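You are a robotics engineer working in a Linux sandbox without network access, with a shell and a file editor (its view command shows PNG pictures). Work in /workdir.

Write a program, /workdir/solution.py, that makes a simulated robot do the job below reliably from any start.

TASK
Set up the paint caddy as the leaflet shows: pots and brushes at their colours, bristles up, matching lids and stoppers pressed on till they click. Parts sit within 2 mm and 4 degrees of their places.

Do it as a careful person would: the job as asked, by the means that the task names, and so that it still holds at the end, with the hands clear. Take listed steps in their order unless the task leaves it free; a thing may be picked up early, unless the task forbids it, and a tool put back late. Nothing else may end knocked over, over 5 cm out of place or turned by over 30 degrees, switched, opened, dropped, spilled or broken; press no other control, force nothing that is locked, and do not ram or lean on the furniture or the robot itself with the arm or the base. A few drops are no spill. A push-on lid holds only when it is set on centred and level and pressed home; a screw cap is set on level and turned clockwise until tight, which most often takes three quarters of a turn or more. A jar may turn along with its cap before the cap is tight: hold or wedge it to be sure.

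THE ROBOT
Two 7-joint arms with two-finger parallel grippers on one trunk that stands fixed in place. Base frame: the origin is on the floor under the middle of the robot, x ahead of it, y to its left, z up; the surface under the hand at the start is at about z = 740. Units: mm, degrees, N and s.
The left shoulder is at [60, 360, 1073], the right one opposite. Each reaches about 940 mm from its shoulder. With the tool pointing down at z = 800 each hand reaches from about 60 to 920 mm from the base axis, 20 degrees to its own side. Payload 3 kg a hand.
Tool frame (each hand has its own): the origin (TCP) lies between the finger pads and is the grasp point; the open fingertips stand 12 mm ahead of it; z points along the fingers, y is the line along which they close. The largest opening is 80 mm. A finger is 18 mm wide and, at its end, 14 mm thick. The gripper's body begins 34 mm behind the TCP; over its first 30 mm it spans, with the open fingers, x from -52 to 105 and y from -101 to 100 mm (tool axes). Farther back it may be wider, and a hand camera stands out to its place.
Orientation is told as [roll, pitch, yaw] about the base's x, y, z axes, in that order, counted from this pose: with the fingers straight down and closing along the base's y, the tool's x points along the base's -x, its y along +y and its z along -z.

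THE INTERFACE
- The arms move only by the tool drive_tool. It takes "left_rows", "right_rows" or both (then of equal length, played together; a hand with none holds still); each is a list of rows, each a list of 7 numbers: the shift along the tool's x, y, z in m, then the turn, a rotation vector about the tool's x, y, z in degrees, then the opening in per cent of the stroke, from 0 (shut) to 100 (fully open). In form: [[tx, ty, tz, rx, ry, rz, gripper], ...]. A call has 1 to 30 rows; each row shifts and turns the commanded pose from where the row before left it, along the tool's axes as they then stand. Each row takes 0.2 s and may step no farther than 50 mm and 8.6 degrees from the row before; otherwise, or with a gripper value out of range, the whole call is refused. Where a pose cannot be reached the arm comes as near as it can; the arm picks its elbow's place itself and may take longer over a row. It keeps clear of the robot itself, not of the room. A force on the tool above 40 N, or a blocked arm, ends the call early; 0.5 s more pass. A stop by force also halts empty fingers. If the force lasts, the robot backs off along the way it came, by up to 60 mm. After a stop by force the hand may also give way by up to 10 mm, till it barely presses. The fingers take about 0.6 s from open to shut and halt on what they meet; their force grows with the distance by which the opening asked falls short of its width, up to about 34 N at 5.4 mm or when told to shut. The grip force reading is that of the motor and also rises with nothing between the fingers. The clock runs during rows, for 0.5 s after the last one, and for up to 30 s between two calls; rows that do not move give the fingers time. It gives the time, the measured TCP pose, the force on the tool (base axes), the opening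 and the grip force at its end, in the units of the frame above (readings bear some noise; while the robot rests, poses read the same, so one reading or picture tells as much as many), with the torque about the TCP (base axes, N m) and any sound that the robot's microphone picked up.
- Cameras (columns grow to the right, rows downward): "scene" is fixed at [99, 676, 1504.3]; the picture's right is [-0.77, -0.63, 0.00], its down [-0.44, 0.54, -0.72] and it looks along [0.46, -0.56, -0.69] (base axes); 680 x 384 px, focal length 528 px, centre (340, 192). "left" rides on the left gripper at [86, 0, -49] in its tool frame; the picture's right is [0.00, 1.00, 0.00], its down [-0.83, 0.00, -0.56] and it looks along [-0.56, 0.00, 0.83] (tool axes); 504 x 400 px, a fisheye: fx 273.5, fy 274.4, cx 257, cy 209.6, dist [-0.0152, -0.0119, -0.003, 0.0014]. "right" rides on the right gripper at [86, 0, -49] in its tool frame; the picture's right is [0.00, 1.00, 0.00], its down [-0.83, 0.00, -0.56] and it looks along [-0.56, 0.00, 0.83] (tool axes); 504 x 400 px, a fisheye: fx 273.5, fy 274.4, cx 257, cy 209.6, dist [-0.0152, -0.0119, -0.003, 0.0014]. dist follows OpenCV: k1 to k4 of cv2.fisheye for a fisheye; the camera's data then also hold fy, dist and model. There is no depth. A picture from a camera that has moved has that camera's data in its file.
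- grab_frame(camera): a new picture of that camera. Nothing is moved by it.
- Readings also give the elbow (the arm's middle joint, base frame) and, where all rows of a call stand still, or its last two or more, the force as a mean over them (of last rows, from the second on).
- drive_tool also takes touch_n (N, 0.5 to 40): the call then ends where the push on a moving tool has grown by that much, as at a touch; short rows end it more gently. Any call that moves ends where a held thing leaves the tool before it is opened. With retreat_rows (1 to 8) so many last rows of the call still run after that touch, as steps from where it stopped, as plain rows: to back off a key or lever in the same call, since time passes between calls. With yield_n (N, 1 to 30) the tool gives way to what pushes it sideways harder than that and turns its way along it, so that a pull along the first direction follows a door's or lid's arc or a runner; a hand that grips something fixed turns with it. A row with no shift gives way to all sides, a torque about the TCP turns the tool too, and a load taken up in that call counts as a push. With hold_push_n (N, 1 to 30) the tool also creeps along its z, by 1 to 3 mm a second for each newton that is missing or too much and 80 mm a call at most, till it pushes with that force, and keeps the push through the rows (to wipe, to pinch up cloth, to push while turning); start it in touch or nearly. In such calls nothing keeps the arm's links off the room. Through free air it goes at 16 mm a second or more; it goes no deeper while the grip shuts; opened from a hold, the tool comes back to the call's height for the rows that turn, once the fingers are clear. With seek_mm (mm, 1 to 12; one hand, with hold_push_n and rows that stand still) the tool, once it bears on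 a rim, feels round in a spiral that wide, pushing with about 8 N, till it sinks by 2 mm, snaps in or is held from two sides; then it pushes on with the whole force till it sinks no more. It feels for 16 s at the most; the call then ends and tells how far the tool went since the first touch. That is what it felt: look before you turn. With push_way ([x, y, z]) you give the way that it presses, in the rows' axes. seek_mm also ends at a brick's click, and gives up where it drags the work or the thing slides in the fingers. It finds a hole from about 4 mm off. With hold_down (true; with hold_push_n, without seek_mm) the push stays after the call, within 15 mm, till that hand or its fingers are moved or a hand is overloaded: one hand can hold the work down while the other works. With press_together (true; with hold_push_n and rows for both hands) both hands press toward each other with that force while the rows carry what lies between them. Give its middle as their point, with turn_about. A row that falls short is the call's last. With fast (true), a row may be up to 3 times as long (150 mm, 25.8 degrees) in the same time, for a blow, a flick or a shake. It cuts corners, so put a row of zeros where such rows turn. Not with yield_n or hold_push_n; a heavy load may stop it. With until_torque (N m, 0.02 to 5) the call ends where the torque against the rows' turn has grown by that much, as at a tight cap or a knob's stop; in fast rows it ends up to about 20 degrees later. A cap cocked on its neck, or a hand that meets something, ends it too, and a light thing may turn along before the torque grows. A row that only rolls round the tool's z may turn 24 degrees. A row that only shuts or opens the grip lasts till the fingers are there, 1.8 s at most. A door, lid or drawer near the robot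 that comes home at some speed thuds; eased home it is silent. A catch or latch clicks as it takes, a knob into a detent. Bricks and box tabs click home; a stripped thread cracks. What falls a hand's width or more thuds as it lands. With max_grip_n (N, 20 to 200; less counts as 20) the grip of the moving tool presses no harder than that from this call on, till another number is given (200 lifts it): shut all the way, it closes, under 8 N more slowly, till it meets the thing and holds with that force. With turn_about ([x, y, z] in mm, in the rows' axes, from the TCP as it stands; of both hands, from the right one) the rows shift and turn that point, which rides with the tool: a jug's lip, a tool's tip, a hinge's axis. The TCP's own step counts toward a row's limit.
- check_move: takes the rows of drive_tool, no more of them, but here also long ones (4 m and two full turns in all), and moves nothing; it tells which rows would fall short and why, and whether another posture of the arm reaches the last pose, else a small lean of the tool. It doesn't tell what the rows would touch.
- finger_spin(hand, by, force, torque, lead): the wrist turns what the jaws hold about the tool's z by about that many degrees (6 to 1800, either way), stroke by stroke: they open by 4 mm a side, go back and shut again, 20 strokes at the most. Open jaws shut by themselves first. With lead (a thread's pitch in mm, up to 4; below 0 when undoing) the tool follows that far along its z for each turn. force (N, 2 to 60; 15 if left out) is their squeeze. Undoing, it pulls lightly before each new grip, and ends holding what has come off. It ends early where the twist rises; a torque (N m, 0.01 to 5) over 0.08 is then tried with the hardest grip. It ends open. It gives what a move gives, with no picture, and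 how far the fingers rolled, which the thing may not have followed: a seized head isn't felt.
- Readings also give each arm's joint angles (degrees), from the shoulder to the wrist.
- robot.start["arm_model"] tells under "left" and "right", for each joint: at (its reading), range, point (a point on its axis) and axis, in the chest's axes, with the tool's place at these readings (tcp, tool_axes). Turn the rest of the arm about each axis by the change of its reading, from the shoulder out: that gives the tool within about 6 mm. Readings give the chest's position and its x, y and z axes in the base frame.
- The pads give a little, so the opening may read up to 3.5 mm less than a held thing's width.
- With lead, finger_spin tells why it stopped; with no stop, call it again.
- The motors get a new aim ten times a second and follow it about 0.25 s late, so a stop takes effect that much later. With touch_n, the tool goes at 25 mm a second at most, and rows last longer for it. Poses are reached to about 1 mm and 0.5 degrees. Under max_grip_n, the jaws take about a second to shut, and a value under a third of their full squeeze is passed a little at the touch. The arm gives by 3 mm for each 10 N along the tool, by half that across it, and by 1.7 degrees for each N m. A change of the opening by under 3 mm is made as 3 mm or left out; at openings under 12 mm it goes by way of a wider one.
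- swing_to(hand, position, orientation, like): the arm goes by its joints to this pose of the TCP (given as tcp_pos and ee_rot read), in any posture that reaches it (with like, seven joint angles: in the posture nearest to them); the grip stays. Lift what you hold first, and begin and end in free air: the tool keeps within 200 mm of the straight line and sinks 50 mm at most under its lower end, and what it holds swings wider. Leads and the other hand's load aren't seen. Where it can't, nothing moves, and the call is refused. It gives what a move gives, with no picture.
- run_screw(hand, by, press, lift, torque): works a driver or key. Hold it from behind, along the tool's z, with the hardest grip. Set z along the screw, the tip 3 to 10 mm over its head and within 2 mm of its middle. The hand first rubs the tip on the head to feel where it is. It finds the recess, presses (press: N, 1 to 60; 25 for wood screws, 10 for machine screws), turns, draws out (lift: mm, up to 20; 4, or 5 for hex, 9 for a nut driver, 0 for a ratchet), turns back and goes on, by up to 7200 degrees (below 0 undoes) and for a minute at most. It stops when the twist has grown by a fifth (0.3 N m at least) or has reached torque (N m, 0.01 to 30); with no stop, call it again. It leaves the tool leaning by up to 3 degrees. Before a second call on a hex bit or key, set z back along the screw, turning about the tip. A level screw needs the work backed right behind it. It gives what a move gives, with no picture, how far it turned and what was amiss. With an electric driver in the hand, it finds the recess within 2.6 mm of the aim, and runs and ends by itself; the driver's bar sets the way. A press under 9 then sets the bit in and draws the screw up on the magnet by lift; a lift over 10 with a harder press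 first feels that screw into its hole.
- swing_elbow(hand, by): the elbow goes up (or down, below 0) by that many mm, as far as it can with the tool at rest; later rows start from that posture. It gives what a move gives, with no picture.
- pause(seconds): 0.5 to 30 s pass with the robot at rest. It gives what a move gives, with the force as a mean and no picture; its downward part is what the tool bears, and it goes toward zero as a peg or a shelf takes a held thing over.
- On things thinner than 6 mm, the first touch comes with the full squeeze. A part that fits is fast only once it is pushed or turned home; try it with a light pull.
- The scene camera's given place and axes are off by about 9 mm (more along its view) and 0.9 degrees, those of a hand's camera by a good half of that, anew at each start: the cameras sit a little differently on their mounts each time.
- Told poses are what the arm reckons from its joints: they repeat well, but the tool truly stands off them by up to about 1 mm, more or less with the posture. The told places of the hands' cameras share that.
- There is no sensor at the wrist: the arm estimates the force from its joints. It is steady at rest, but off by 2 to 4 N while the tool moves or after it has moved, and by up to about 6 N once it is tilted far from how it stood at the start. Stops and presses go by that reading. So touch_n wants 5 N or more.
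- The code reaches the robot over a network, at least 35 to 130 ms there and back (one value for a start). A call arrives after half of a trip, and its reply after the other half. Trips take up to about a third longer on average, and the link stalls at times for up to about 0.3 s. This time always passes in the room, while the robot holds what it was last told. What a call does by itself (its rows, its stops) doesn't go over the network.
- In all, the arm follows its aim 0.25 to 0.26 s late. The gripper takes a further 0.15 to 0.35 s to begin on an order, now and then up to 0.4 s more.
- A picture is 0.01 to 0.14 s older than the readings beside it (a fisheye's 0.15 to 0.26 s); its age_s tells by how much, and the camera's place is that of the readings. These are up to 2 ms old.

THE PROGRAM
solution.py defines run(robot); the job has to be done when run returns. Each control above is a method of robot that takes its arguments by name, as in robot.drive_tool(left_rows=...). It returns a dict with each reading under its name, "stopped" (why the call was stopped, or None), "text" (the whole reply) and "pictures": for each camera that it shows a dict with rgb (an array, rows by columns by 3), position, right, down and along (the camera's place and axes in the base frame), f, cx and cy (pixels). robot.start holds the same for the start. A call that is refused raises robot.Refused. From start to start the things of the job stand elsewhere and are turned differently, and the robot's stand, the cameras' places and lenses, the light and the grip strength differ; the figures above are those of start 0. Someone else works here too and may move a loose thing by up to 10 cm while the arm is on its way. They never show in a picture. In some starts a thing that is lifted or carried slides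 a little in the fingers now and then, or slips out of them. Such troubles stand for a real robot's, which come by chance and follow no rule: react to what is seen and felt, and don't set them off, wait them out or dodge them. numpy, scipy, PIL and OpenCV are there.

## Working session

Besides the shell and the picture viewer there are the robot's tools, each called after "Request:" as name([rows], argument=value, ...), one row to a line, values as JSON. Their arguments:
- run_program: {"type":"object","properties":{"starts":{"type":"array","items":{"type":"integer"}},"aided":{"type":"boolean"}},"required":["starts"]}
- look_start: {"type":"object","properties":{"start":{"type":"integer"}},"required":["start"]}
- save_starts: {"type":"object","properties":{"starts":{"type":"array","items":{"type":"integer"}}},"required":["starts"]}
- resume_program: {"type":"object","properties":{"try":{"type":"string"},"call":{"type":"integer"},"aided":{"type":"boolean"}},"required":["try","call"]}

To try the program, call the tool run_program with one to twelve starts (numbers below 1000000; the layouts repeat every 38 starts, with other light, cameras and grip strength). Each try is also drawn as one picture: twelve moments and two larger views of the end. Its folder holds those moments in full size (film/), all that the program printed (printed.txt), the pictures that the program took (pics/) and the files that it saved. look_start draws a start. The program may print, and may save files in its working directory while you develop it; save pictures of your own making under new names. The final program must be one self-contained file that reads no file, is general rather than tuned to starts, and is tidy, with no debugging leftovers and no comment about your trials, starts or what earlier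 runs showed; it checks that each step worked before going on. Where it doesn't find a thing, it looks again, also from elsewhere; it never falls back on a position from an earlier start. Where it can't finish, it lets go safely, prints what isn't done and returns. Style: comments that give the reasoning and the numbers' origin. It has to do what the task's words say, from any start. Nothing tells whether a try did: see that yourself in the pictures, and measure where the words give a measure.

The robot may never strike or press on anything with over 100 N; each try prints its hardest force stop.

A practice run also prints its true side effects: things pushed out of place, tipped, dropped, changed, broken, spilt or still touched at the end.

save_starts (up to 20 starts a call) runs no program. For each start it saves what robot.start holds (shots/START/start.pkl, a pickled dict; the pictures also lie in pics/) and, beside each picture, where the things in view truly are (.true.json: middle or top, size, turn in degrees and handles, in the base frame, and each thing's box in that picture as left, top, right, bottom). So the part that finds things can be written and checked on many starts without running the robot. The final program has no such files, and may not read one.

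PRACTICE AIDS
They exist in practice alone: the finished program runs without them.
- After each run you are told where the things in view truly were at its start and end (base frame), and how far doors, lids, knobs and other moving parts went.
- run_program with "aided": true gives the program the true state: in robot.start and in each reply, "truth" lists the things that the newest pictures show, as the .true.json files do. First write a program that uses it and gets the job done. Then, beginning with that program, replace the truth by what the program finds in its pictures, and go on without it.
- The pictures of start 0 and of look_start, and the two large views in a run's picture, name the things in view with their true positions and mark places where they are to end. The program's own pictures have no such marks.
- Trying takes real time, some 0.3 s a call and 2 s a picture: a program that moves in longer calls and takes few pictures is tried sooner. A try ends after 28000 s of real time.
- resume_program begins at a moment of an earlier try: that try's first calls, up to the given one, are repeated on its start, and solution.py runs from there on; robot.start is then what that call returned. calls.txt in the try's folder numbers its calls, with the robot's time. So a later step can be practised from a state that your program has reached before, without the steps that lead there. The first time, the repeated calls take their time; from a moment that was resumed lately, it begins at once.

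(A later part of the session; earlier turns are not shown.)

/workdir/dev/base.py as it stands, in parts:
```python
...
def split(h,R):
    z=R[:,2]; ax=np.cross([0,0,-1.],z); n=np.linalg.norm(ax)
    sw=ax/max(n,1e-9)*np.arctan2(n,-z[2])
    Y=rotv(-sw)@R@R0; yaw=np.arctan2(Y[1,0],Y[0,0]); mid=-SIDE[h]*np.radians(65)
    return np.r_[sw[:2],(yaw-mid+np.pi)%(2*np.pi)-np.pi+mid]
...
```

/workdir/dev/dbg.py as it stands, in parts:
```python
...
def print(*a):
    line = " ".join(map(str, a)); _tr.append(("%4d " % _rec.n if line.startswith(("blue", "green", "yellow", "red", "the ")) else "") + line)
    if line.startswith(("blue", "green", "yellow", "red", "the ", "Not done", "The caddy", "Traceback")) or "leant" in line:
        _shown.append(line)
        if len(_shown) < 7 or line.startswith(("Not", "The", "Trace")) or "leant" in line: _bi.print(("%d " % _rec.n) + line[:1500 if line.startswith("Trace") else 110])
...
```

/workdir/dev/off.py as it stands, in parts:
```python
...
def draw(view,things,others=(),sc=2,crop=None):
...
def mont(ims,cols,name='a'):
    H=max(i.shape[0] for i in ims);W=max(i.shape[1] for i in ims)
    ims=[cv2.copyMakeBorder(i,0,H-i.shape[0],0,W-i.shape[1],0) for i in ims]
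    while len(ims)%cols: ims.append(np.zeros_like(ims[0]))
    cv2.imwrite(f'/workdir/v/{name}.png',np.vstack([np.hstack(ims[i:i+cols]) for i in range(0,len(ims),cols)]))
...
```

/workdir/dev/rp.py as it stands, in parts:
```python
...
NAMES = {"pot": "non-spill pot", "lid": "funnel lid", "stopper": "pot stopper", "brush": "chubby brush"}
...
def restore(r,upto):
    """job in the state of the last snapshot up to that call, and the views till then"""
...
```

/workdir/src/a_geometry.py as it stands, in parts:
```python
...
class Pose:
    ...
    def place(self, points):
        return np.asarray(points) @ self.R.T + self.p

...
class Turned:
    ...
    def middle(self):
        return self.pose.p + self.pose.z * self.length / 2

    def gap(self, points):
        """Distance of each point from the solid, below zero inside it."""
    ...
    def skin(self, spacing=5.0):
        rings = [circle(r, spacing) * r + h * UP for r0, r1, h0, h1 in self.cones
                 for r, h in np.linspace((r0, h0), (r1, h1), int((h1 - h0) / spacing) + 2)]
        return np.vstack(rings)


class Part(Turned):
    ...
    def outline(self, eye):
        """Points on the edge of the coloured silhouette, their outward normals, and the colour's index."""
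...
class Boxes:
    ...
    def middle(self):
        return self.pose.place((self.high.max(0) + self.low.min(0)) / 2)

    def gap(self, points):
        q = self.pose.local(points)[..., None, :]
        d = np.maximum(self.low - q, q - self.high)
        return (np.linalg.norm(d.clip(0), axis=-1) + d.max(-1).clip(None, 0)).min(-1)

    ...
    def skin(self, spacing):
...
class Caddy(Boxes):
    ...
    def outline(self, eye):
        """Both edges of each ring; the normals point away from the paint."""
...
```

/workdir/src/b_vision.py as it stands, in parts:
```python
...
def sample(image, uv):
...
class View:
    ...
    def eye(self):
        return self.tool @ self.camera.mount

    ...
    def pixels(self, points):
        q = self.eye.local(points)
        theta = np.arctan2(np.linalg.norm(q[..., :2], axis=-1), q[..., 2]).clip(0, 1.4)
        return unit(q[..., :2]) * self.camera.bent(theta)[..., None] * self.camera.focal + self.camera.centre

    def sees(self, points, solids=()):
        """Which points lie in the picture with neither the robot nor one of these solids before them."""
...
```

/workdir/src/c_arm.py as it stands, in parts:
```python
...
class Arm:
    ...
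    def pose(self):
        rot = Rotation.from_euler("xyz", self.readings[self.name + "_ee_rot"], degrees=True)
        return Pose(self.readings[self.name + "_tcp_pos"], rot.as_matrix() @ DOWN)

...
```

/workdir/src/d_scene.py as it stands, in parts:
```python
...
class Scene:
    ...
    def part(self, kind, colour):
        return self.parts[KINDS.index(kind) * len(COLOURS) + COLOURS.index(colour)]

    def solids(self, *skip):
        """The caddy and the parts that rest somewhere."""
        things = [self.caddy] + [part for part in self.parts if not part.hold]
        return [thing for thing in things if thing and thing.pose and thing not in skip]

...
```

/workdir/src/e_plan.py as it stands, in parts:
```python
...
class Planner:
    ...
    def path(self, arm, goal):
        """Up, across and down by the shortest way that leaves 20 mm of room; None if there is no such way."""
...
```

Request:
run_program(starts=[17,20,21,22,23,24,25,26,28,29], aided=true)

```text
start 17: the program ran to its end; ended at 1014 s after 654 calls; force stops 0; side effects: none; picture: runs/018_start17/film.png
truly, at the start (base frame, mm): paint caddy middle [581.0, 186.0, 760.0], turned -170.0 degrees; non-spill pot middle [741.0, 337.0, 775.0], turned 129.0 degrees; chubby brush middle [838.0, 189.0, 764.0], turned -89.0 degrees; non-spill pot middle [617.0, 384.0, 775.0], turned -99.0 degrees; chubby brush middle [839.0, 97.0, 764.0], turned -89.0 degrees; non-spill pot middle [791.0, 500.0, 775.0], turned -63.0 degrees; chubby brush middle [838.0, 143.0, 764.0], turned -89.0 degrees; non-spill pot middle [703.0, 505.0, 775.0], turned -4.0 degrees; chubby brush middle [837.0, 235.0, 764.0], turned -89.0 degrees; funnel lid middle [654.0, -157.0, 753.0], turned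 -165.0 degrees; pot stopper middle [847.0, -44.0, 758.0], turned 1.0 degrees; funnel lid middle [810.0, -143.0, 753.0], turned 38.0 degrees; pot stopper middle [846.0, 21.0, 758.0], turned 1.0 degrees; funnel lid middle [637.0, -12.0, 753.0], turned -142.0 degrees; pot stopper middle [841.0, 311.0, 758.0], turned 1.0 degrees; funnel lid middle [753.0, 5.0, 753.0], turned 104.0 degrees
truly, at the end (base frame, mm): paint caddy middle [582.0, 187.0, 760.0], turned -170.0 degrees; non-spill pot middle [690.0, 222.0, 786.0], turned -140.0 degrees; chubby brush middle [699.0, 164.0, 824.0], turned 136.0 degrees; non-spill pot middle [615.0, 208.0, 783.0], turned -60.0 degrees; chubby brush middle [622.0, 151.0, 822.0], turned 4.0 degrees; non-spill pot middle [541.0, 195.0, 781.0], turned 147.0 degrees; chubby brush middle [550.0, 139.0, 820.0], turned 165.0 degrees; non-spill pot middle [466.0, 183.0, 779.0], turned 40.0 degrees; chubby brush middle [472.0, 126.0, 817.0], turned 97.0 degrees; funnel lid middle [690.0, 222.0, 810.0], turned -88.0 degrees; pot stopper middle [689.0, 222.0, 819.0], turned 16.0 degrees; funnel lid middle [614.0, 208.0, 808.0], turned -144.0 degrees; pot stopper middle [614.0, 208.0, 817.0], turned -176.0 degrees; funnel lid middle [540.0, 195.0, 806.0], turned -35.0 degrees; pot stopper middle [540.0, 195.0, 815.0], turned -139.0 degrees; funnel lid middle [465.0, 183.0, 803.0], turned -94.0 degrees
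515 yellow brush: no hand has the reach and the room for it
525 yellow brush: no hand has the reach and the room for it
541 yellow brush: no hand has the reach and the room for it
654 The caddy is set up.

start 20: the program ran to its end; ended at 974 s after 607 calls; force stops 0; side effects: none; picture: runs/018_start20/film.png
truly, at the start (base frame, mm): paint caddy middle [580.0, 55.0, 761.0], turned -90.0 degrees; non-spill pot middle [667.0, 254.0, 775.0], turned 1.0 degrees; chubby brush middle [739.0, 78.0, 764.0], turned -90.0 degrees; non-spill pot middle [515.0, 268.0, 775.0], turned 70.0 degrees; chubby brush middle [739.0, -14.0, 764.0], turned -90.0 degrees; non-spill pot middle [655.0, 432.0, 773.0], turned 106.0 degrees; chubby brush middle [739.0, 32.0, 764.0], turned -90.0 degrees; non-spill pot middle [508.0, 419.0, 773.0], turned 93.0 degrees; chubby brush middle [739.0, 124.0, 764.0], turned -90.0 degrees; funnel lid middle [550.0, -284.0, 753.0], turned 11.0 degrees; pot stopper middle [762.0, -132.0, 758.0], turned 84.0 degrees; funnel lid middle [709.0, -280.0, 753.0], turned 62.0 degrees; pot stopper middle [807.0, -63.0, 758.0], turned 26.0 degrees; funnel lid middle [565.0, -167.0, 753.0], turned 0.0 degrees; pot stopper middle [759.0, 226.0, 758.0], turned 90.0 degrees; funnel lid middle [655.0, -167.0, 753.0], turned 0.0 degrees
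truly, at the end (base frame, mm): paint caddy middle [581.0, 55.0, 761.0], turned -90.0 degrees; non-spill pot middle [565.0, 169.0, 783.0], turned -93.0 degrees; chubby brush middle [623.0, 170.0, 821.0], turned -47.0 degrees; non-spill pot middle [565.0, 94.0, 783.0], turned 160.0 degrees; chubby brush middle [623.0, 94.0, 821.0], turned -46.0 degrees; non-spill pot middle [565.0, 17.0, 783.0], turned 65.0 degrees; chubby brush middle [623.0, 17.0, 821.0], turned -46.0 degrees; non-spill pot middle [565.0, -59.0, 783.0], turned -73.0 degrees; chubby brush middle [623.0, -58.0, 821.0], turned 133.0 degrees; funnel lid middle [565.0, 169.0, 808.0], turned 139.0 degrees; pot stopper middle [565.0, 169.0, 817.0], turned -152.0 degrees; funnel lid middle [565.0, 94.0, 808.0], turned 111.0 degrees; pot stopper middle [565.0, 94.0, 817.0], turned 146.0 degrees; funnel lid middle [565.0, 17.0, 808.0], turned 90.0 degrees; pot stopper middle [565.0, 17.0, 817.0], turned 46.0 degrees; funnel lid middle [565.0, -59.0, 808.0], turned 63.0 degrees
314 green stopper: it is not where it was
322 green stopper: it is not where it was
607 The caddy is set up.

start 21: the program ran to its end; ended at 940 s after 630 calls; force stops 0; side effects: none; picture: runs/018_start21/film.png
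truly, at the start (base frame, mm): paint caddy middle [584.0, 153.0, 761.0], turned -91.0 degrees; non-spill pot middle [661.0, 375.0, 775.0], turned -91.0 degrees; chubby brush middle [744.0, 175.0, 764.0], turned -91.0 degrees; non-spill pot middle [584.0, 365.0, 775.0], turned 45.0 degrees; chubby brush middle [743.0, 83.0, 764.0], turned -91.0 degrees; non-spill pot middle [650.0, 476.0, 775.0], turned -34.0 degrees; chubby brush middle [743.0, 129.0, 764.0], turned -91.0 degrees; non-spill pot middle [541.0, 487.0, 775.0], turned 139.0 degrees; chubby brush middle [744.0, 221.0, 764.0], turned -91.0 degrees; funnel lid middle [525.0, -175.0, 753.0], turned 159.0 degrees; pot stopper middle [736.0, -40.0, 758.0], turned -117.0 degrees; funnel lid middle [694.0, -170.0, 753.0], turned -114.0 degrees; pot stopper middle [769.0, 26.0, 758.0], turned 80.0 degrees; funnel lid middle [570.0, -47.0, 753.0], turned -4.0 degrees; pot stopper middle [803.0, 257.0, 758.0], turned 12.0 degrees; funnel lid middle [657.0, -69.0, 753.0], turned -1.0 degrees
truly, at the end (base frame, mm): paint caddy middle [585.0, 153.0, 761.0], turned -91.0 degrees; non-spill pot middle [571.0, 268.0, 783.0], turned 135.0 degrees; chubby brush middle [628.0, 267.0, 821.0], turned 43.0 degrees; non-spill pot middle [570.0, 191.0, 783.0], turned 142.0 degrees; chubby brush middle [628.0, 191.0, 821.0], turned 146.0 degrees; non-spill pot middle [569.0, 116.0, 783.0], turned -115.0 degrees; chubby brush middle [627.0, 115.0, 821.0], turned -47.0 degrees; non-spill pot middle [568.0, 39.0, 783.0], turned 84.0 degrees; chubby brush middle [626.0, 39.0, 821.0], turned 141.0 degrees; funnel lid middle [571.0, 268.0, 808.0], turned -161.0 degrees; pot stopper middle [571.0, 268.0, 817.0], turned 146.0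 degrees; funnel lid middle [570.0, 191.0, 808.0], turned 49.0 degrees; pot stopper middle [570.0, 191.0, 817.0], turned 30.0 degrees; funnel lid middle [569.0, 116.0, 808.0], turned 19.0 degrees; pot stopper middle [569.0, 116.0, 817.0], turned 105.0 degrees; funnel lid middle [568.0, 39.0, 808.0], turned 51.0 degrees
225 yellow lid: the right arm was stopped: stopped in row 7 (right hand): the held thing left the tool; the comman
226 yellow lid: it has slipped out of the fingers
362 yellow stopper: the jaws did not meet it
370 yellow stopper: it is not where it was
630 The caddy is set up.

start 22: the program ran to its end; ended at 895 s after 605 calls; force stops 0; side effects: none; picture: runs/018_start22/film.png
truly, at the start (base frame, mm): paint caddy middle [487.0, 208.0, 760.0], turned -58.0 degrees; non-spill pot middle [655.0, 427.0, 775.0], turned -90.0 degrees; chubby brush middle [739.0, 228.0, 764.0], turned -90.0 degrees; non-spill pot middle [540.0, 434.0, 775.0], turned 15.0 degrees; chubby brush middle [739.0, 136.0, 764.0], turned -90.0 degrees; non-spill pot middle [671.0, 582.0, 772.0], turned -15.0 degrees; chubby brush middle [739.0, 182.0, 764.0], turned -90.0 degrees; non-spill pot middle [499.0, 516.0, 773.0], turned -90.0 degrees; chubby brush middle [739.0, 274.0, 764.0], turned -90.0 degrees; funnel lid middle [506.0, -100.0, 753.0], turned -75.0 degrees; pot stopper middle [745.0, -5.0, 758.0], turned 0.0 degrees; funnel lid middle [635.0, -98.0, 753.0], turned -175.0 degrees; pot stopper middle [689.0, 80.0, 758.0], turned 165.0 degrees; funnel lid middle [489.0, -17.0, 751.0], turned 3.0 degrees; pot stopper middle [710.0, 337.0, 758.0], turned 6.0 degrees; funnel lid middle [655.0, -17.0, 753.0], turned 0.0 degrees
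truly, at the end (base frame, mm): paint caddy middle [489.0, 209.0, 760.0], turned -58.0 degrees; non-spill pot middle [414.0, 297.0, 779.0], turned -169.0 degrees; chubby brush middle [462.0, 328.0, 820.0], turned -46.0 degrees; non-spill pot middle [454.0, 232.0, 781.0], turned 27.0 degrees; chubby brush middle [502.0, 263.0, 821.0], turned 180.0 degrees; non-spill pot middle [494.0, 168.0, 782.0], turned -124.0 degrees; chubby brush middle [542.0, 198.0, 823.0], turned 2.0 degrees; non-spill pot middle [534.0, 103.0, 784.0], turned 38.0 degrees; chubby brush middle [581.0, 134.0, 824.0], turned -179.0 degrees; funnel lid middle [413.0, 297.0, 804.0], turned -93.0 degrees; pot stopper middle [413.0, 297.0, 813.0], turned -143.0 degrees; funnel lid middle [453.0, 232.0, 805.0], turned -150.0 degrees; pot stopper middle [453.0, 232.0, 814.0], turned 67.0 degrees; funnel lid middle [493.0, 168.0, 807.0], turned 95.0 degrees; pot stopper middle [493.0, 168.0, 816.0], turned 71.0 degrees; funnel lid middle [533.0, 103.0, 809.0], turned 32.0 degrees
63 blue pot: it is not where it was
605 The caddy is set up.

start 23: the program ran to its end; ended at 963 s after 620 calls; force stops 0; side effects: none; picture: runs/018_start23/film.png
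truly, at the start (base frame, mm): paint caddy middle [529.0, 95.0, 761.0], turned -88.0 degrees; non-spill pot middle [655.0, 327.0, 775.0], turned -90.0 degrees; chubby brush middle [739.0, 128.0, 764.0], turned -90.0 degrees; non-spill pot middle [394.0, 249.0, 769.0], turned 94.0 degrees; chubby brush middle [739.0, 36.0, 764.0], turned -90.0 degrees; non-spill pot middle [616.0, 416.0, 775.0], turned 83.0 degrees; chubby brush middle [739.0, 82.0, 764.0], turned -90.0 degrees; non-spill pot middle [512.0, 414.0, 775.0], turned -17.0 degrees; chubby brush middle [739.0, 174.0, 764.0], turned -90.0 degrees; funnel lid middle [501.0, -246.0, 751.0], turned 42.0 degrees; pot stopper middle [773.0, -85.0, 758.0], turned 23.0 degrees; funnel lid middle [652.0, -238.0, 753.0], turned -113.0 degrees; pot stopper middle [769.0, -35.0, 758.0], turned -176.0 degrees; funnel lid middle [404.0, -123.0, 747.0], turned -142.0 degrees; pot stopper middle [730.0, 224.0, 758.0], turned -85.0 degrees; funnel lid middle [645.0, -91.0, 753.0], turned 163.0 degrees
truly, at the end (base frame, mm): paint caddy middle [529.0, 97.0, 761.0], turned -89.0 degrees; non-spill pot middle [510.0, 211.0, 783.0], turned -154.0 degrees; chubby brush middle [568.0, 212.0, 821.0], turned 156.0 degrees; non-spill pot middle [512.0, 134.0, 783.0], turned 109.0 degrees; chubby brush middle [570.0, 136.0, 821.0], turned -144.0 degrees; non-spill pot middle [513.0, 58.0, 783.0], turned -26.0 degrees; chubby brush middle [572.0, 60.0, 821.0], turned -38.0 degrees; non-spill pot middle [515.0, -17.0, 783.0], turned -68.0 degrees; chubby brush middle [574.0, -16.0, 821.0], turned 154.0 degrees; funnel lid middle [510.0, 211.0, 808.0], turned -9.0 degrees; pot stopper middle [510.0, 211.0, 817.0], turned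 -21.0 degrees; funnel lid middle [512.0, 134.0, 808.0], turned -54.0 degrees; pot stopper middle [512.0, 134.0, 817.0], turned 16.0 degrees; funnel lid middle [513.0, 58.0, 808.0], turned 76.0 degrees; pot stopper middle [513.0, 58.0, 817.0], turned 161.0 degrees; funnel lid middle [515.0, -17.0, 808.0], turned -81.0 degrees
179 blue lid: the jaws did not meet it
187 blue lid: it is not where it was
620 The caddy is set up.

start 24: the program ran to its end; ended at 938 s after 639 calls; force stops 0; side effects: none; picture: runs/018_start24/film.png
truly, at the start (base frame, mm): paint caddy middle [597.0, -3.0, 761.0], turned 84.0 degrees; non-spill pot middle [705.0, 227.0, 775.0], turned -90.0 degrees; chubby brush middle [789.0, 28.0, 764.0], turned -90.0 degrees; non-spill pot middle [615.0, 227.0, 775.0], turned -90.0 degrees; chubby brush middle [789.0, -64.0, 764.0], turned -90.0 degrees; non-spill pot middle [670.0, 383.0, 772.0], turned -19.0 degrees; chubby brush middle [789.0, -18.0, 764.0], turned -90.0 degrees; non-spill pot middle [569.0, 340.0, 775.0], turned 145.0 degrees; chubby brush middle [789.0, 74.0, 764.0], turned -90.0 degrees; funnel lid middle [620.0, -329.0, 753.0], turned 27.0 degrees; pot stopper middle [843.0, -207.0, 758.0], turned 130.0 degrees; funnel lid middle [734.0, -359.0, 753.0], turned -158.0 degrees; pot stopper middle [841.0, -154.0, 758.0], turned -63.0 degrees; funnel lid middle [615.0, -217.0, 753.0], turned 0.0 degrees; pot stopper middle [849.0, 196.0, 758.0], turned 106.0 degrees; funnel lid middle [696.0, -211.0, 753.0], turned 98.0 degrees
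truly, at the end (base frame, mm): paint caddy middle [598.0, -3.0, 761.0], turned 84.0 degrees; non-spill pot middle [602.0, -117.0, 783.0], turned -62.0 degrees; chubby brush middle [543.0, -111.0, 821.0], turned 153.0 degrees; non-spill pot middle [610.0, -42.0, 783.0], turned 158.0 degrees; chubby brush middle [552.0, -35.0, 821.0], turned -42.0 degrees; non-spill pot middle [618.0, 33.0, 783.0], turned -108.0 degrees; chubby brush middle [561.0, 40.0, 821.0], turned -42.0 degrees; non-spill pot middle [627.0, 109.0, 783.0], turned 74.0 degrees; chubby brush middle [569.0, 115.0, 821.0], turned -27.0 degrees; funnel lid middle [601.0, -117.0, 808.0], turned 51.0 degrees; pot stopper middle [601.0, -117.0, 817.0], turned 72.0 degrees; funnel lid middle [610.0, -42.0, 808.0], turned -137.0 degrees; pot stopper middle [610.0, -42.0, 817.0], turned -125.0 degrees; funnel lid middle [618.0, 33.0, 808.0], turned -2.0 degrees; pot stopper middle [618.0, 33.0, 817.0], turned 97.0 degrees; funnel lid middle [627.0, 109.0, 808.0], turned -105.0 degrees
86 green pot: it is not where it was
211 green lid: the right arm was stopped: stopped in row 5 (right hand): the held thing left the tool; the command
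212 green lid: it has slipped out of the fingers
374 yellow stopper: the right arm was stopped: stopped in row 4 (right hand): the held thing left the tool; the co
375 yellow stopper: it has slipped out of the fingers
639 The caddy is set up.

start 25: the program ran to its end; ended at 912 s after 584 calls; force stops 0; side effects: none; picture: runs/018_start25/film.png
truly, at the start (base frame, mm): paint caddy middle [534.0, 2.0, 760.0], turned 135.0 degrees; non-spill pot middle [706.0, 227.0, 775.0], turned -90.0 degrees; chubby brush middle [789.0, 27.0, 764.0], turned -90.0 degrees; non-spill pot middle [579.0, 229.0, 775.0], turned 117.0 degrees; chubby brush middle [788.0, -65.0, 764.0], turned -90.0 degrees; non-spill pot middle [685.0, 363.0, 775.0], turned -172.0 degrees; chubby brush middle [789.0, -19.0, 764.0], turned -90.0 degrees; non-spill pot middle [599.0, 380.0, 773.0], turned -27.0 degrees; chubby brush middle [789.0, 73.0, 764.0], turned -90.0 degrees; funnel lid middle [612.0, -307.0, 753.0], turned 0.0 degrees; pot stopper middle [793.0, -206.0, 758.0], turned 0.0 degrees; funnel lid middle [764.0, -334.0, 753.0], turned -7.0 degrees; pot stopper middle [816.0, -131.0, 758.0], turned 100.0 degrees; funnel lid middle [613.0, -217.0, 753.0], turned 0.0 degrees; pot stopper middle [848.0, 120.0, 758.0], turned -96.0 degrees; funnel lid middle [703.0, -217.0, 753.0], turned 0.0 degrees
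truly, at the end (base frame, mm): paint caddy middle [534.0, 2.0, 760.0], turned 134.0 degrees; non-spill pot middle [625.0, -68.0, 785.0], turned -177.0 degrees; chubby brush middle [582.0, -108.0, 822.0], turned 177.0 degrees; non-spill pot middle [571.0, -13.0, 783.0], turned 133.0 degrees; chubby brush middle [528.0, -54.0, 821.0], turned 176.0 degrees; non-spill pot middle [518.0, 41.0, 782.0], turned 88.0 degrees; chubby brush middle [476.0, 0.0, 819.0], turned -2.0 degrees; non-spill pot middle [465.0, 96.0, 780.0], turned -150.0 degrees; chubby brush middle [423.0, 55.0, 817.0], turned 176.0 degrees; funnel lid middle [624.0, -68.0, 810.0], turned 73.0 degrees; pot stopper middle [623.0, -68.0, 819.0], turned -96.0 degrees; funnel lid middle [570.0, -13.0, 808.0], turned -115.0 degrees; pot stopper middle [570.0, -13.0, 817.0], turned -63.0 degrees; funnel lid middle [518.0, 41.0, 806.0], turned 47.0 degrees; pot stopper middle [517.0, 41.0, 815.0], turned 87.0 degrees; funnel lid middle [464.0, 96.0, 804.0], turned -123.0 degrees
301 green stopper: it is not where it was
584 The caddy is set up.

start 26: the program ran to its end; ended at 908 s after 595 calls; force stops 0; side effects: none; picture: runs/018_start26/film.png
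truly, at the start (base frame, mm): paint caddy middle [491.0, 85.0, 760.0], turned -39.0 degrees; non-spill pot middle [655.0, 277.0, 775.0], turned -90.0 degrees; chubby brush middle [739.0, 78.0, 764.0], turned -90.0 degrees; non-spill pot middle [512.0, 293.0, 775.0], turned 164.0 degrees; chubby brush middle [739.0, -14.0, 764.0], turned -90.0 degrees; non-spill pot middle [686.0, 424.0, 774.0], turned 75.0 degrees; chubby brush middle [739.0, 32.0, 764.0], turned -90.0 degrees; non-spill pot middle [575.0, 406.0, 775.0], turned 86.0 degrees; chubby brush middle [739.0, 124.0, 764.0], turned -90.0 degrees; funnel lid middle [494.0, -263.0, 751.0], turned 89.0 degrees; pot stopper middle [772.0, -164.0, 758.0], turned -3.0 degrees; funnel lid middle [650.0, -300.0, 753.0], turned -47.0 degrees; pot stopper middle [772.0, -65.0, 758.0], turned -14.0 degrees; funnel lid middle [515.0, -183.0, 753.0], turned -88.0 degrees; pot stopper middle [783.0, 178.0, 758.0], turned 129.0 degrees; funnel lid middle [655.0, -167.0, 753.0], turned 0.0 degrees
truly, at the end (base frame, mm): paint caddy middle [492.0, 85.0, 760.0], turned -39.0 degrees; non-spill pot middle [393.0, 144.0, 779.0], turned -49.0 degrees; chubby brush middle [426.0, 189.0, 819.0], turned -178.0 degrees; non-spill pot middle [452.0, 96.0, 781.0], turned -22.0 degrees; chubby brush middle [487.0, 142.0, 821.0], turned -179.0 degrees; non-spill pot middle [511.0, 48.0, 783.0], turned -16.0 degrees; chubby brush middle [545.0, 93.0, 823.0], turned 2.0 degrees; non-spill pot middle [570.0, 1.0, 785.0], turned -18.0 degrees; chubby brush middle [603.0, 46.0, 825.0], turned -179.0 degrees; funnel lid middle [392.0, 144.0, 804.0], turned 66.0 degrees; pot stopper middle [392.0, 144.0, 813.0], turned 31.0 degrees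; funnel lid middle [451.0, 96.0, 806.0], turned -25.0 degrees; pot stopper middle [450.0, 96.0, 815.0], turned 29.0 degrees; funnel lid middle [510.0, 48.0, 808.0], turned 75.0 degrees; pot stopper middle [509.0, 48.0, 817.0], turned 104.0 degrees; funnel lid middle [569.0, 1.0, 810.0], turned -154.0 degrees
595 The caddy is set up.

start 28: the program ran to its end; ended at 1008 s after 638 calls; force stops 0; side effects: none; picture: runs/018_start28/film.png
truly, at the start (base frame, mm): paint caddy middle [630.0, 9.0, 761.0], turned -89.0 degrees; non-spill pot middle [735.0, 224.0, 775.0], turned -77.0 degrees; chubby brush middle [789.0, 34.0, 764.0], turned -89.0 degrees; non-spill pot middle [484.0, 104.0, 769.0], turned 114.0 degrees; chubby brush middle [790.0, -58.0, 764.0], turned -89.0 degrees; non-spill pot middle [710.0, 334.0, 775.0], turned -138.0 degrees; chubby brush middle [789.0, -12.0, 764.0], turned -89.0 degrees; non-spill pot middle [612.0, 363.0, 775.0], turned -59.0 degrees; chubby brush middle [788.0, 80.0, 764.0], turned -89.0 degrees; funnel lid middle [582.0, -358.0, 751.0], turned 126.0 degrees; pot stopper middle [797.0, -199.0, 758.0], turned 1.0 degrees; funnel lid middle [750.0, -332.0, 753.0], turned -130.0 degrees; pot stopper middle [855.0, -150.0, 758.0], turned -143.0 degrees; funnel lid middle [561.0, -216.0, 753.0], turned -121.0 degrees; pot stopper middle [786.0, 145.0, 758.0], turned 116.0 degrees; funnel lid middle [708.0, -212.0, 753.0], turned 1.0 degrees
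truly, at the end (base frame, mm): paint caddy middle [630.0, 10.0, 761.0], turned -89.0 degrees; non-spill pot middle [612.0, 123.0, 783.0], turned 173.0 degrees; chubby brush middle [670.0, 125.0, 821.0], turned -136.0 degrees; non-spill pot middle [613.0, 47.0, 783.0], turned 176.0 degrees; chubby brush middle [671.0, 49.0, 821.0], turned -151.0 degrees; non-spill pot middle [614.0, -28.0, 783.0], turned 105.0 degrees; chubby brush middle [672.0, -28.0, 821.0], turned -151.0 degrees; non-spill pot middle [616.0, -105.0, 783.0], turned 124.0 degrees; chubby brush middle [674.0, -103.0, 821.0], turned 163.0 degrees; funnel lid middle [612.0, 123.0, 808.0], turned 168.0 degrees; pot stopper middle [612.0, 123.0, 817.0], turned 42.0 degrees; funnel lid middle [613.0, 47.0, 808.0], turned 56.0 degrees; pot stopper middle [613.0, 47.0, 817.0], turned 11.0 degrees; funnel lid middle [614.0, -28.0, 808.0], turned 88.0 degrees; pot stopper middle [614.0, -28.0, 817.0], turned 43.0 degrees; funnel lid middle [616.0, -105.0, 808.0], turned 153.0 degrees
71 blue pot: the left arm was stopped: stopped in row 8 (left hand): the held thing left the tool; the commanded 
72 blue pot: it has slipped out of the fingers
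638 The caddy is set up.

start 29: the program ran to its end; ended at 1230 s after 832 calls; force stops 0; side effects: none; picture: runs/018_start29/film.png
truly, at the start (base frame, mm): paint caddy middle [519.0, 48.0, 760.0], turned 39.0 degrees; non-spill pot middle [689.0, 261.0, 775.0], turned 62.0 degrees; chubby brush middle [789.0, 78.0, 764.0], turned -90.0 degrees; non-spill pot middle [538.0, 301.0, 772.0], turned 141.0 degrees; chubby brush middle [789.0, -14.0, 764.0], turned -90.0 degrees; non-spill pot middle [678.0, 395.0, 775.0], turned -83.0 degrees; chubby brush middle [789.0, 32.0, 764.0], turned -90.0 degrees; non-spill pot middle [588.0, 425.0, 774.0], turned 47.0 degrees; chubby brush middle [789.0, 124.0, 764.0], turned -90.0 degrees; funnel lid middle [562.0, -255.0, 753.0], turned 172.0 degrees; pot stopper middle [795.0, -155.0, 758.0], turned 0.0 degrees; funnel lid middle [682.0, -258.0, 753.0], turned 3.0 degrees; pot stopper middle [781.0, -72.0, 758.0], turned -37.0 degrees; funnel lid middle [568.0, -156.0, 753.0], turned -69.0 degrees; pot stopper middle [801.0, 223.0, 758.0], turned -93.0 degrees; funnel lid middle [735.0, -148.0, 753.0], turned -90.0 degrees
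truly, at the end (base frame, mm): paint caddy middle [520.0, 49.0, 760.0], turned 38.0 degrees; non-spill pot middle [440.0, -34.0, 779.0], turned 1.0 degrees; chubby brush middle [403.0, 12.0, 817.0], turned 0.0 degrees; non-spill pot middle [499.0, 13.0, 781.0], turned 145.0 degrees; chubby brush middle [789.0, -14.0, 764.0], turned -90.0 degrees; non-spill pot middle [559.0, 60.0, 783.0], turned 5.0 degrees; chubby brush middle [522.0, 106.0, 820.0], turned 179.0 degrees; non-spill pot middle [618.0, 107.0, 785.0], turned -41.0 degrees; chubby brush middle [581.0, 153.0, 822.0], turned -1.0 degrees; funnel lid middle [439.0, -34.0, 804.0], turned 96.0 degrees; pot stopper middle [439.0, -34.0, 813.0], turned -12.0 degrees; funnel lid middle [498.0, 13.0, 806.0], turned -73.0 degrees; pot stopper middle [498.0, 13.0, 815.0], turned -63.0 degrees; funnel lid middle [558.0, 60.0, 808.0], turned 55.0 degrees; pot stopper middle [558.0, 60.0, 817.0], turned 55.0 degrees; funnel lid middle [617.0, 107.0, 809.0], turned -42.0 degrees
190 green lid: it is not where it was
465 yellow brush: no hand has the reach and the room for it
475 yellow brush: no hand has the reach and the room for it
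485 yellow brush: no hand has the reach and the room for it
495 yellow brush: no hand has the reach and the room for it
602 yellow brush: no hand has the reach and the room for it
832 Not done: yellow brush
```

```bash
cd /workdir; for s in 29 17; do head -4 runs/018_start$s/trace.txt | cut -c1-200; grep -E "brush" runs/018_start$s/trace.txt | grep -v seated | cut -c1-160 | head -12; done; cd dev; cat > t20.py <<'E'
from rp import *
ims=[]
for r,ns in (('018_start29',(60,455,465,475,602)),('018_start17',(60,505,515,525,541))):
  for n in ns:
    job,V,log=restore(r,n); p=job.scene.part('brush','yellow')
    print(r,n,p.middle if p.pose else None,p.pose.z if p.pose else None,[x.pose.p.round() for x in job.scene.rack])
    if n in(465,515):
        ks=list(V)[-3:]; ims+=[draw(V[k],[p],job.scene.solids(),2) for k in ks]
mont([cv2.resize(i,None,fx=.6,fy=.6,interpolation=cv2.INTER_AREA) for i in ims],3)
E
python t20.py
```

```text
  54    72s survey cpu 19 caddy [517.9  47.8 774. ] tilt 1.6 leaflet 888.3041452646339 rack 3
     blue pot [587.5 424.8 771.9] [0.0, 0.25, 0.97] err [-0.5 -0.2 -2.1] tilt 14/14
     yellow pot [537.3 301.1 771.3] [-0.18, 0.02, 0.98] err [-0.7  0.1 -0.7] tilt 10/8
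     yellow brush [537.  -11.  755.1] [0.78, 0.62, 0.02] err [-252.     3.    -8.9] tilt 89/90
     yellow brush [537.  -11.  755.1] [0.78, 0.62, 0.02] err [-252.     3.    -8.9] tilt 89/90
 407   600s PLAN red brush [789.7  77.1 762. ] left pass phi -90 lean/yaw [ 0.  2. -0.] cpu 1.1
 465 yellow brush: no hand has the reach and the room for it
 475 yellow brush: no hand has the reach and the room for it
 485 yellow brush: no hand has the reach and the room for it
 495 yellow brush: no hand has the reach and the room for it
 496   737s PLAN green brush [789.6  29.8 762.5] left pass phi -90 lean/yaw [ 0.  1. -1.] cpu 1.0
 545   810s PLAN blue brush [789.5 123.  763.5] left pass phi -90 lean/yaw [ 0.  0. -0.] cpu 0.9
 602 yellow brush: no hand has the reach and the room for it
 612 yellow brush: no hand has the reach and the room for it
 622 yellow brush: no hand has the reach and the room for it
 632 yellow brush: no hand has the reach and the room for it
  55    76s survey cpu 16 caddy [580.4 186.5 775.2] tilt 1.8 leaflet 939.0640923769081 rack 3
     yellow brush [599.4 245.6 751.2] [0.98, 0.18, 0.03] err [-237.6   10.6  -12.8] tilt 88/90
  55    76s PLAN blue pot [704.  505.1 774.5] left insert phi 0 lean/yaw [  0.   0. -46.] cpu 0.4
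  67   103s   grip left 51.5 err [ 0.2 -0.1 -0.2] tilt 0/0 hold [ 0.7  0.  48.8]
     yellow brush [599.4 245.6 751.2] [0.98, 0.18, 0.03] err [-237.6   10.6  -12.8] tilt 88/90
 399   615s PLAN blue brush [836.3 235.2 765.6] left pass phi 105 lean/yaw [   0.  -15. -179.] cpu 1.0
 454   706s PLAN green brush [838.7 143.1 764.6] left pass phi -90 lean/yaw [-0.  0.  1.] cpu 0.9
 515 yellow brush: no hand has the reach and the room for it
 525 yellow brush: no hand has the reach and the room for it
 541 yellow brush: no hand has the reach and the room for it
 542   842s PLAN yellow brush [839.3  97.3 764.9] left pass phi -105 lean/yaw [  0. -15.   1.] cpu 0.8
 589   911s PLAN red brush [838.5 189.1 765.1] left pass phi 90 lean/yaw [   0.   -0. -179.] cpu 0.9
018_start29 60 [536.98 -11.   755.14] [0.78 0.62 0.02] [array([718., 124., 764.]), array([718.,  31., 763.]), array([718.,  78., 764.])]
018_start29 455 [536.98 -11.   755.14] [0.78 0.62 0.02] [array([718., 124., 764.]), array([718.,  31., 763.]), array([718.,  78., 764.])]
018_start29 465 [536.98 -11.   755.14] [0.78 0.62 0.02] [array([718., 124., 764.]), array([718.,  31., 763.]), array([718.,  78., 764.])]
018_start29 475 [530.11 -11.56 748.89] [0.79 0.61 0.02] [array([718., 124., 764.]), array([718.,  31., 763.]), array([718.,  78., 764.])]
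018_start29 602 [484.73 -47.49 747.55] [-0.79 -0.62 -0.03] [array([718., 124., 764.]), array([718.,  31., 763.]), array([718.,  78., 764.])]
018_start17 60 [599.41 245.6  751.16] [0.98 0.18 0.03] [array([765., 234., 765.]), array([767., 142., 765.]), array([767., 188., 765.])]
018_start17 505 [599.41 245.6  751.16] [0.98 0.18 0.03] [array([765., 234., 765.]), array([767., 142., 765.]), array([767., 188., 765.])]
018_start17 515 [599.41 245.6  751.16] [0.98 0.18 0.03] [array([765., 234., 765.]), array([767., 142., 765.]), array([767., 188., 765.])]
018_start17 525 [613.08 250.09 756.02] [0.98 0.19 0.07] [array([765., 234., 765.]), array([767., 142., 765.]), array([767., 188., 765.])]
018_start17 541 [845.31  91.03 758.32] [ 1.    0.   -0.01] [array([765., 234., 765.]), array([767., 142., 765.]), array([767., 188., 765.])]
```

View /workdir/v/a.png

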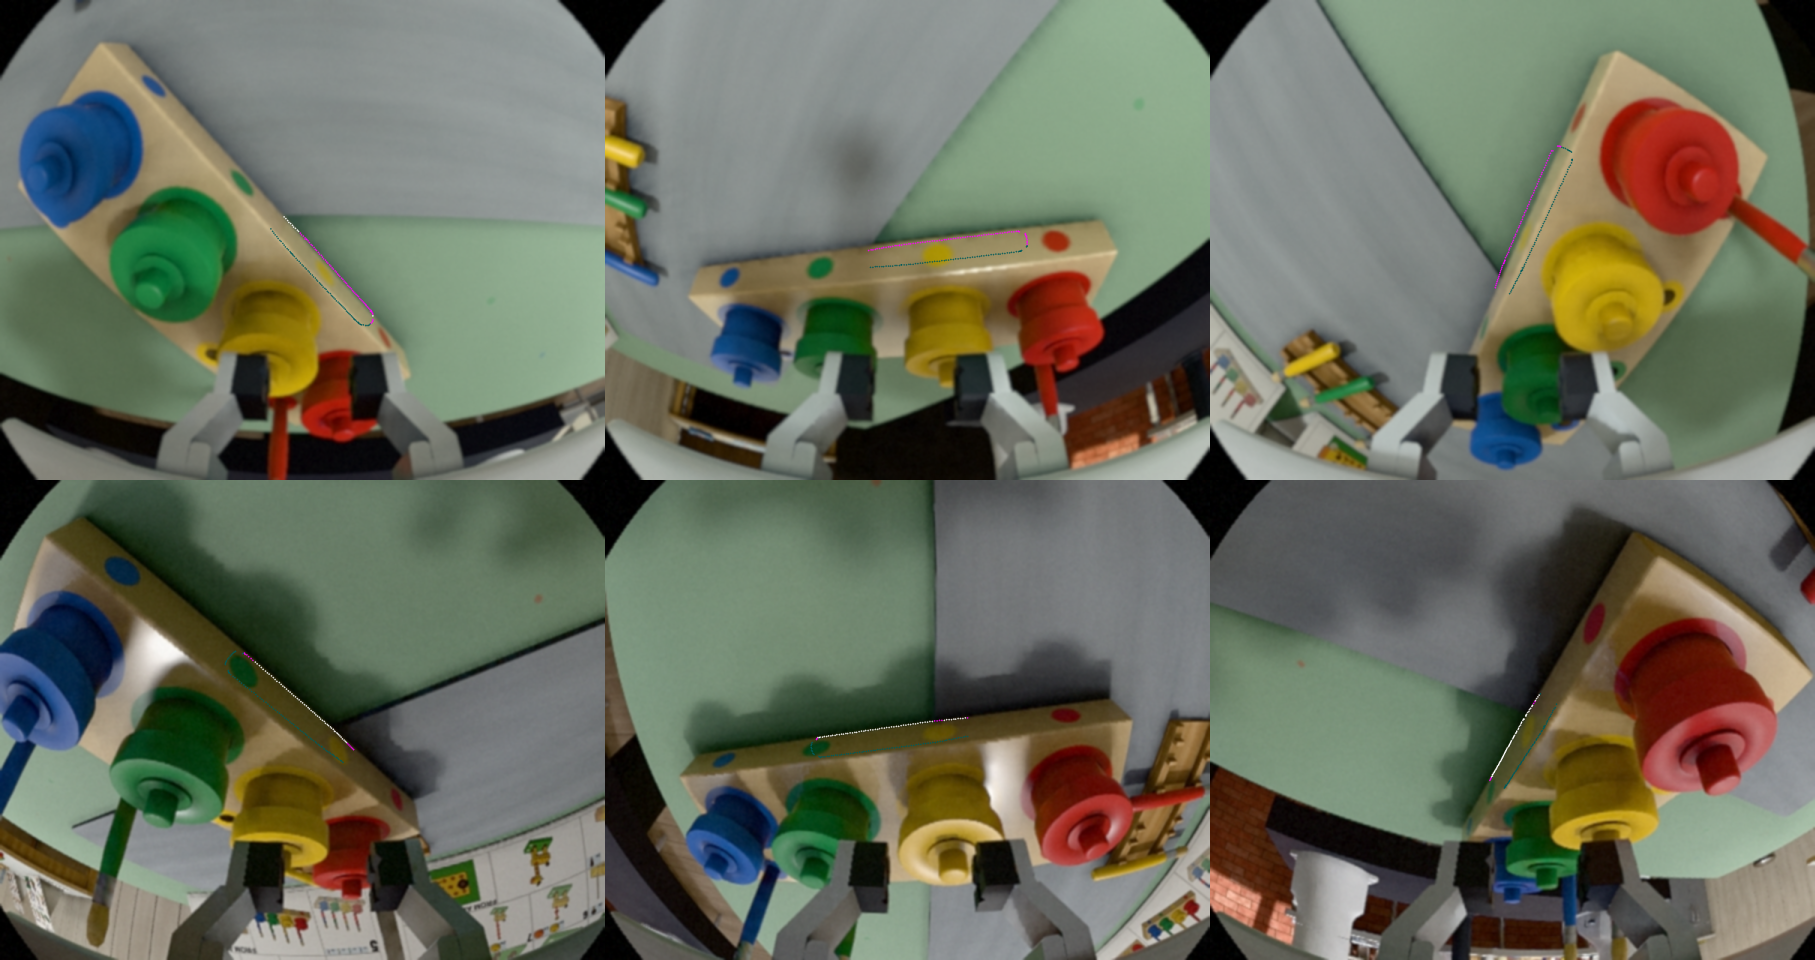

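```bash
cd /workdir/dev; cat > t21.py <<'E'
from rp import *
import re,collections
def inner(thing,views,others):
    vals=[]
    for view in views:
        P,n,k=thing.outline(view.eye.p)
        if not len(P): continue
        P=P-2.5*n; seen=view.sees(P,others)
        vals.extend(sample(view.paint[k[0]],view.pixels(P[seen])) if seen.any() else [])
    return np.array(vals)
R=collections.defaultdict(list)
for d in sorted(glob.glob('/workdir/runs/01[78]*')):
    r=os.path.basename(d); n=int(open(d+'/trace.txt').readline().split()[0]) if 'survey' in open(d+'/trace.txt').readline() else None
    if n is None: continue
    job,V,log=restore(r,n); s=job.scene
    T=[t for v in V.values() for t in v.truth or []]
    for p in s.parts:
        if not p.pose: continue
        e=min(np.linalg.norm(np.array(t['centre'])-p.middle) for t in T if t['name']==NAMES[p.kind])
        vs=sorted((v for v in V.values() if v.sees(p.middle[None],[]).any()),key=lambda v:np.linalg.norm(v.eye.p-p.middle))[:5]
        x=inner(p,vs,s.solids(p)); pen=s.caddy.gap(p.pose.place(p.skin())).min()
        if e>8: print(r,p,'err %.0f'%e,len(x),np.percentile(x,[25,50,75]),'pen %.1f'%pen)
        else: R[p.colour,p.kind].append(np.percentile(x,[25,50,75]))
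for k,v in R.items(): print(k,np.min(v,0),np.median(v,0))
E
python t21.py
```

```text
017_start10 blue stopper err 70 428 [0.32 0.44 0.55] pen 184.0
017_start11 blue stopper err 66 276 [0.53 0.59 0.6 ] pen 105.9
017_start12 blue stopper err 52 362 [0.56 0.59 0.6 ] pen 150.7
017_start13 blue stopper err 70 380 [0.54 0.58 0.6 ] pen 270.9Traceback (most recent call last):
  File "/workdir/dev/t21.py", line 22, in <module>
    if e>8: print(r,p,'err %.0f'%e,len(x),np.percentile(x,[25,50,75]),'pen %.1f'%pen)
                                          ~~~~~~~~~~~~~^^^^^^^^^^^^^^
    return _quantile_unchecked(
        a, q, axis, out, overwrite_input, method, keepdims, weights)
    return _ureduce(a,
                    func=_quantile_ureduce_func,
    ...<5 lines>...
                    overwrite_input=overwrite_input,
                    method=method)
    r = func(a, **kwargs)
    result = _quantile(arr,
                       quantiles=q,
    ...<2 lines>...
                       out=out,
                       weights=wgt)
    slices_having_nans = np.isnan(arr[-1, ...])
                                  ~~~^^^^^^^^^
IndexError: index -1 is out of bounds for axis 0 with size 0
```

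```bash
cd /workdir/dev; sed -i 's/if e>8: print/if not len(x): print(r,p,"nothing seen",p.middle,e)\n        elif e>8 and str(p)!="blue stopper": print/' t21.py; python t21.py
```

```text
017_start13 yellow brush nothing seen [658.32  62.95 749.07] 132.89741134189495
018_start17 yellow brush err 238 6 [0.26 0.46 0.53] pen -8.5
018_start29 yellow brush err 252 296 [0.22 0.3  0.33] pen -9.2
('blue', 'pot') [0.38 0.51 0.56] [0.46 0.54 0.59]
('green', 'pot') [0.33 0.46 0.56] [0.39 0.5  0.58]
('yellow', 'pot') [0.27 0.35 0.43] [0.37 0.46 0.54]
('red', 'pot') [0.55 0.59 0.6 ] [0.59 0.6  0.6 ]
('blue', 'lid') [0.19 0.46 0.58] [0.51 0.58 0.6 ]
('green', 'lid') [0.03 0.26 0.46] [0.28 0.49 0.58]
('yellow', 'lid') [0.23 0.36 0.43] [0.35 0.45 0.51]
('red', 'lid') [0.28 0.4  0.47] [0.37 0.47 0.57]
('blue', 'stopper') [0.32 0.44 0.55] [0.51 0.56 0.59]
('green', 'stopper') [0.22 0.38 0.48] [0.46 0.56 0.6 ]
('yellow', 'stopper') [0.19 0.31 0.47] [0.35 0.48 0.55]
('red', 'stopper') [0.48 0.57 0.6 ] [0.57 0.6  0.6 ]
('blue', 'brush') [0.46 0.54 0.59] [0.53 0.58 0.6 ]
('green', 'brush') [0.24 0.42 0.56] [0.45 0.54 0.59]
('yellow', 'brush') [0.39 0.49 0.56] [0.47 0.56 0.6 ]
('red', 'brush') [0.55 0.6  0.6 ] [0.6 0.6 0.6]
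```

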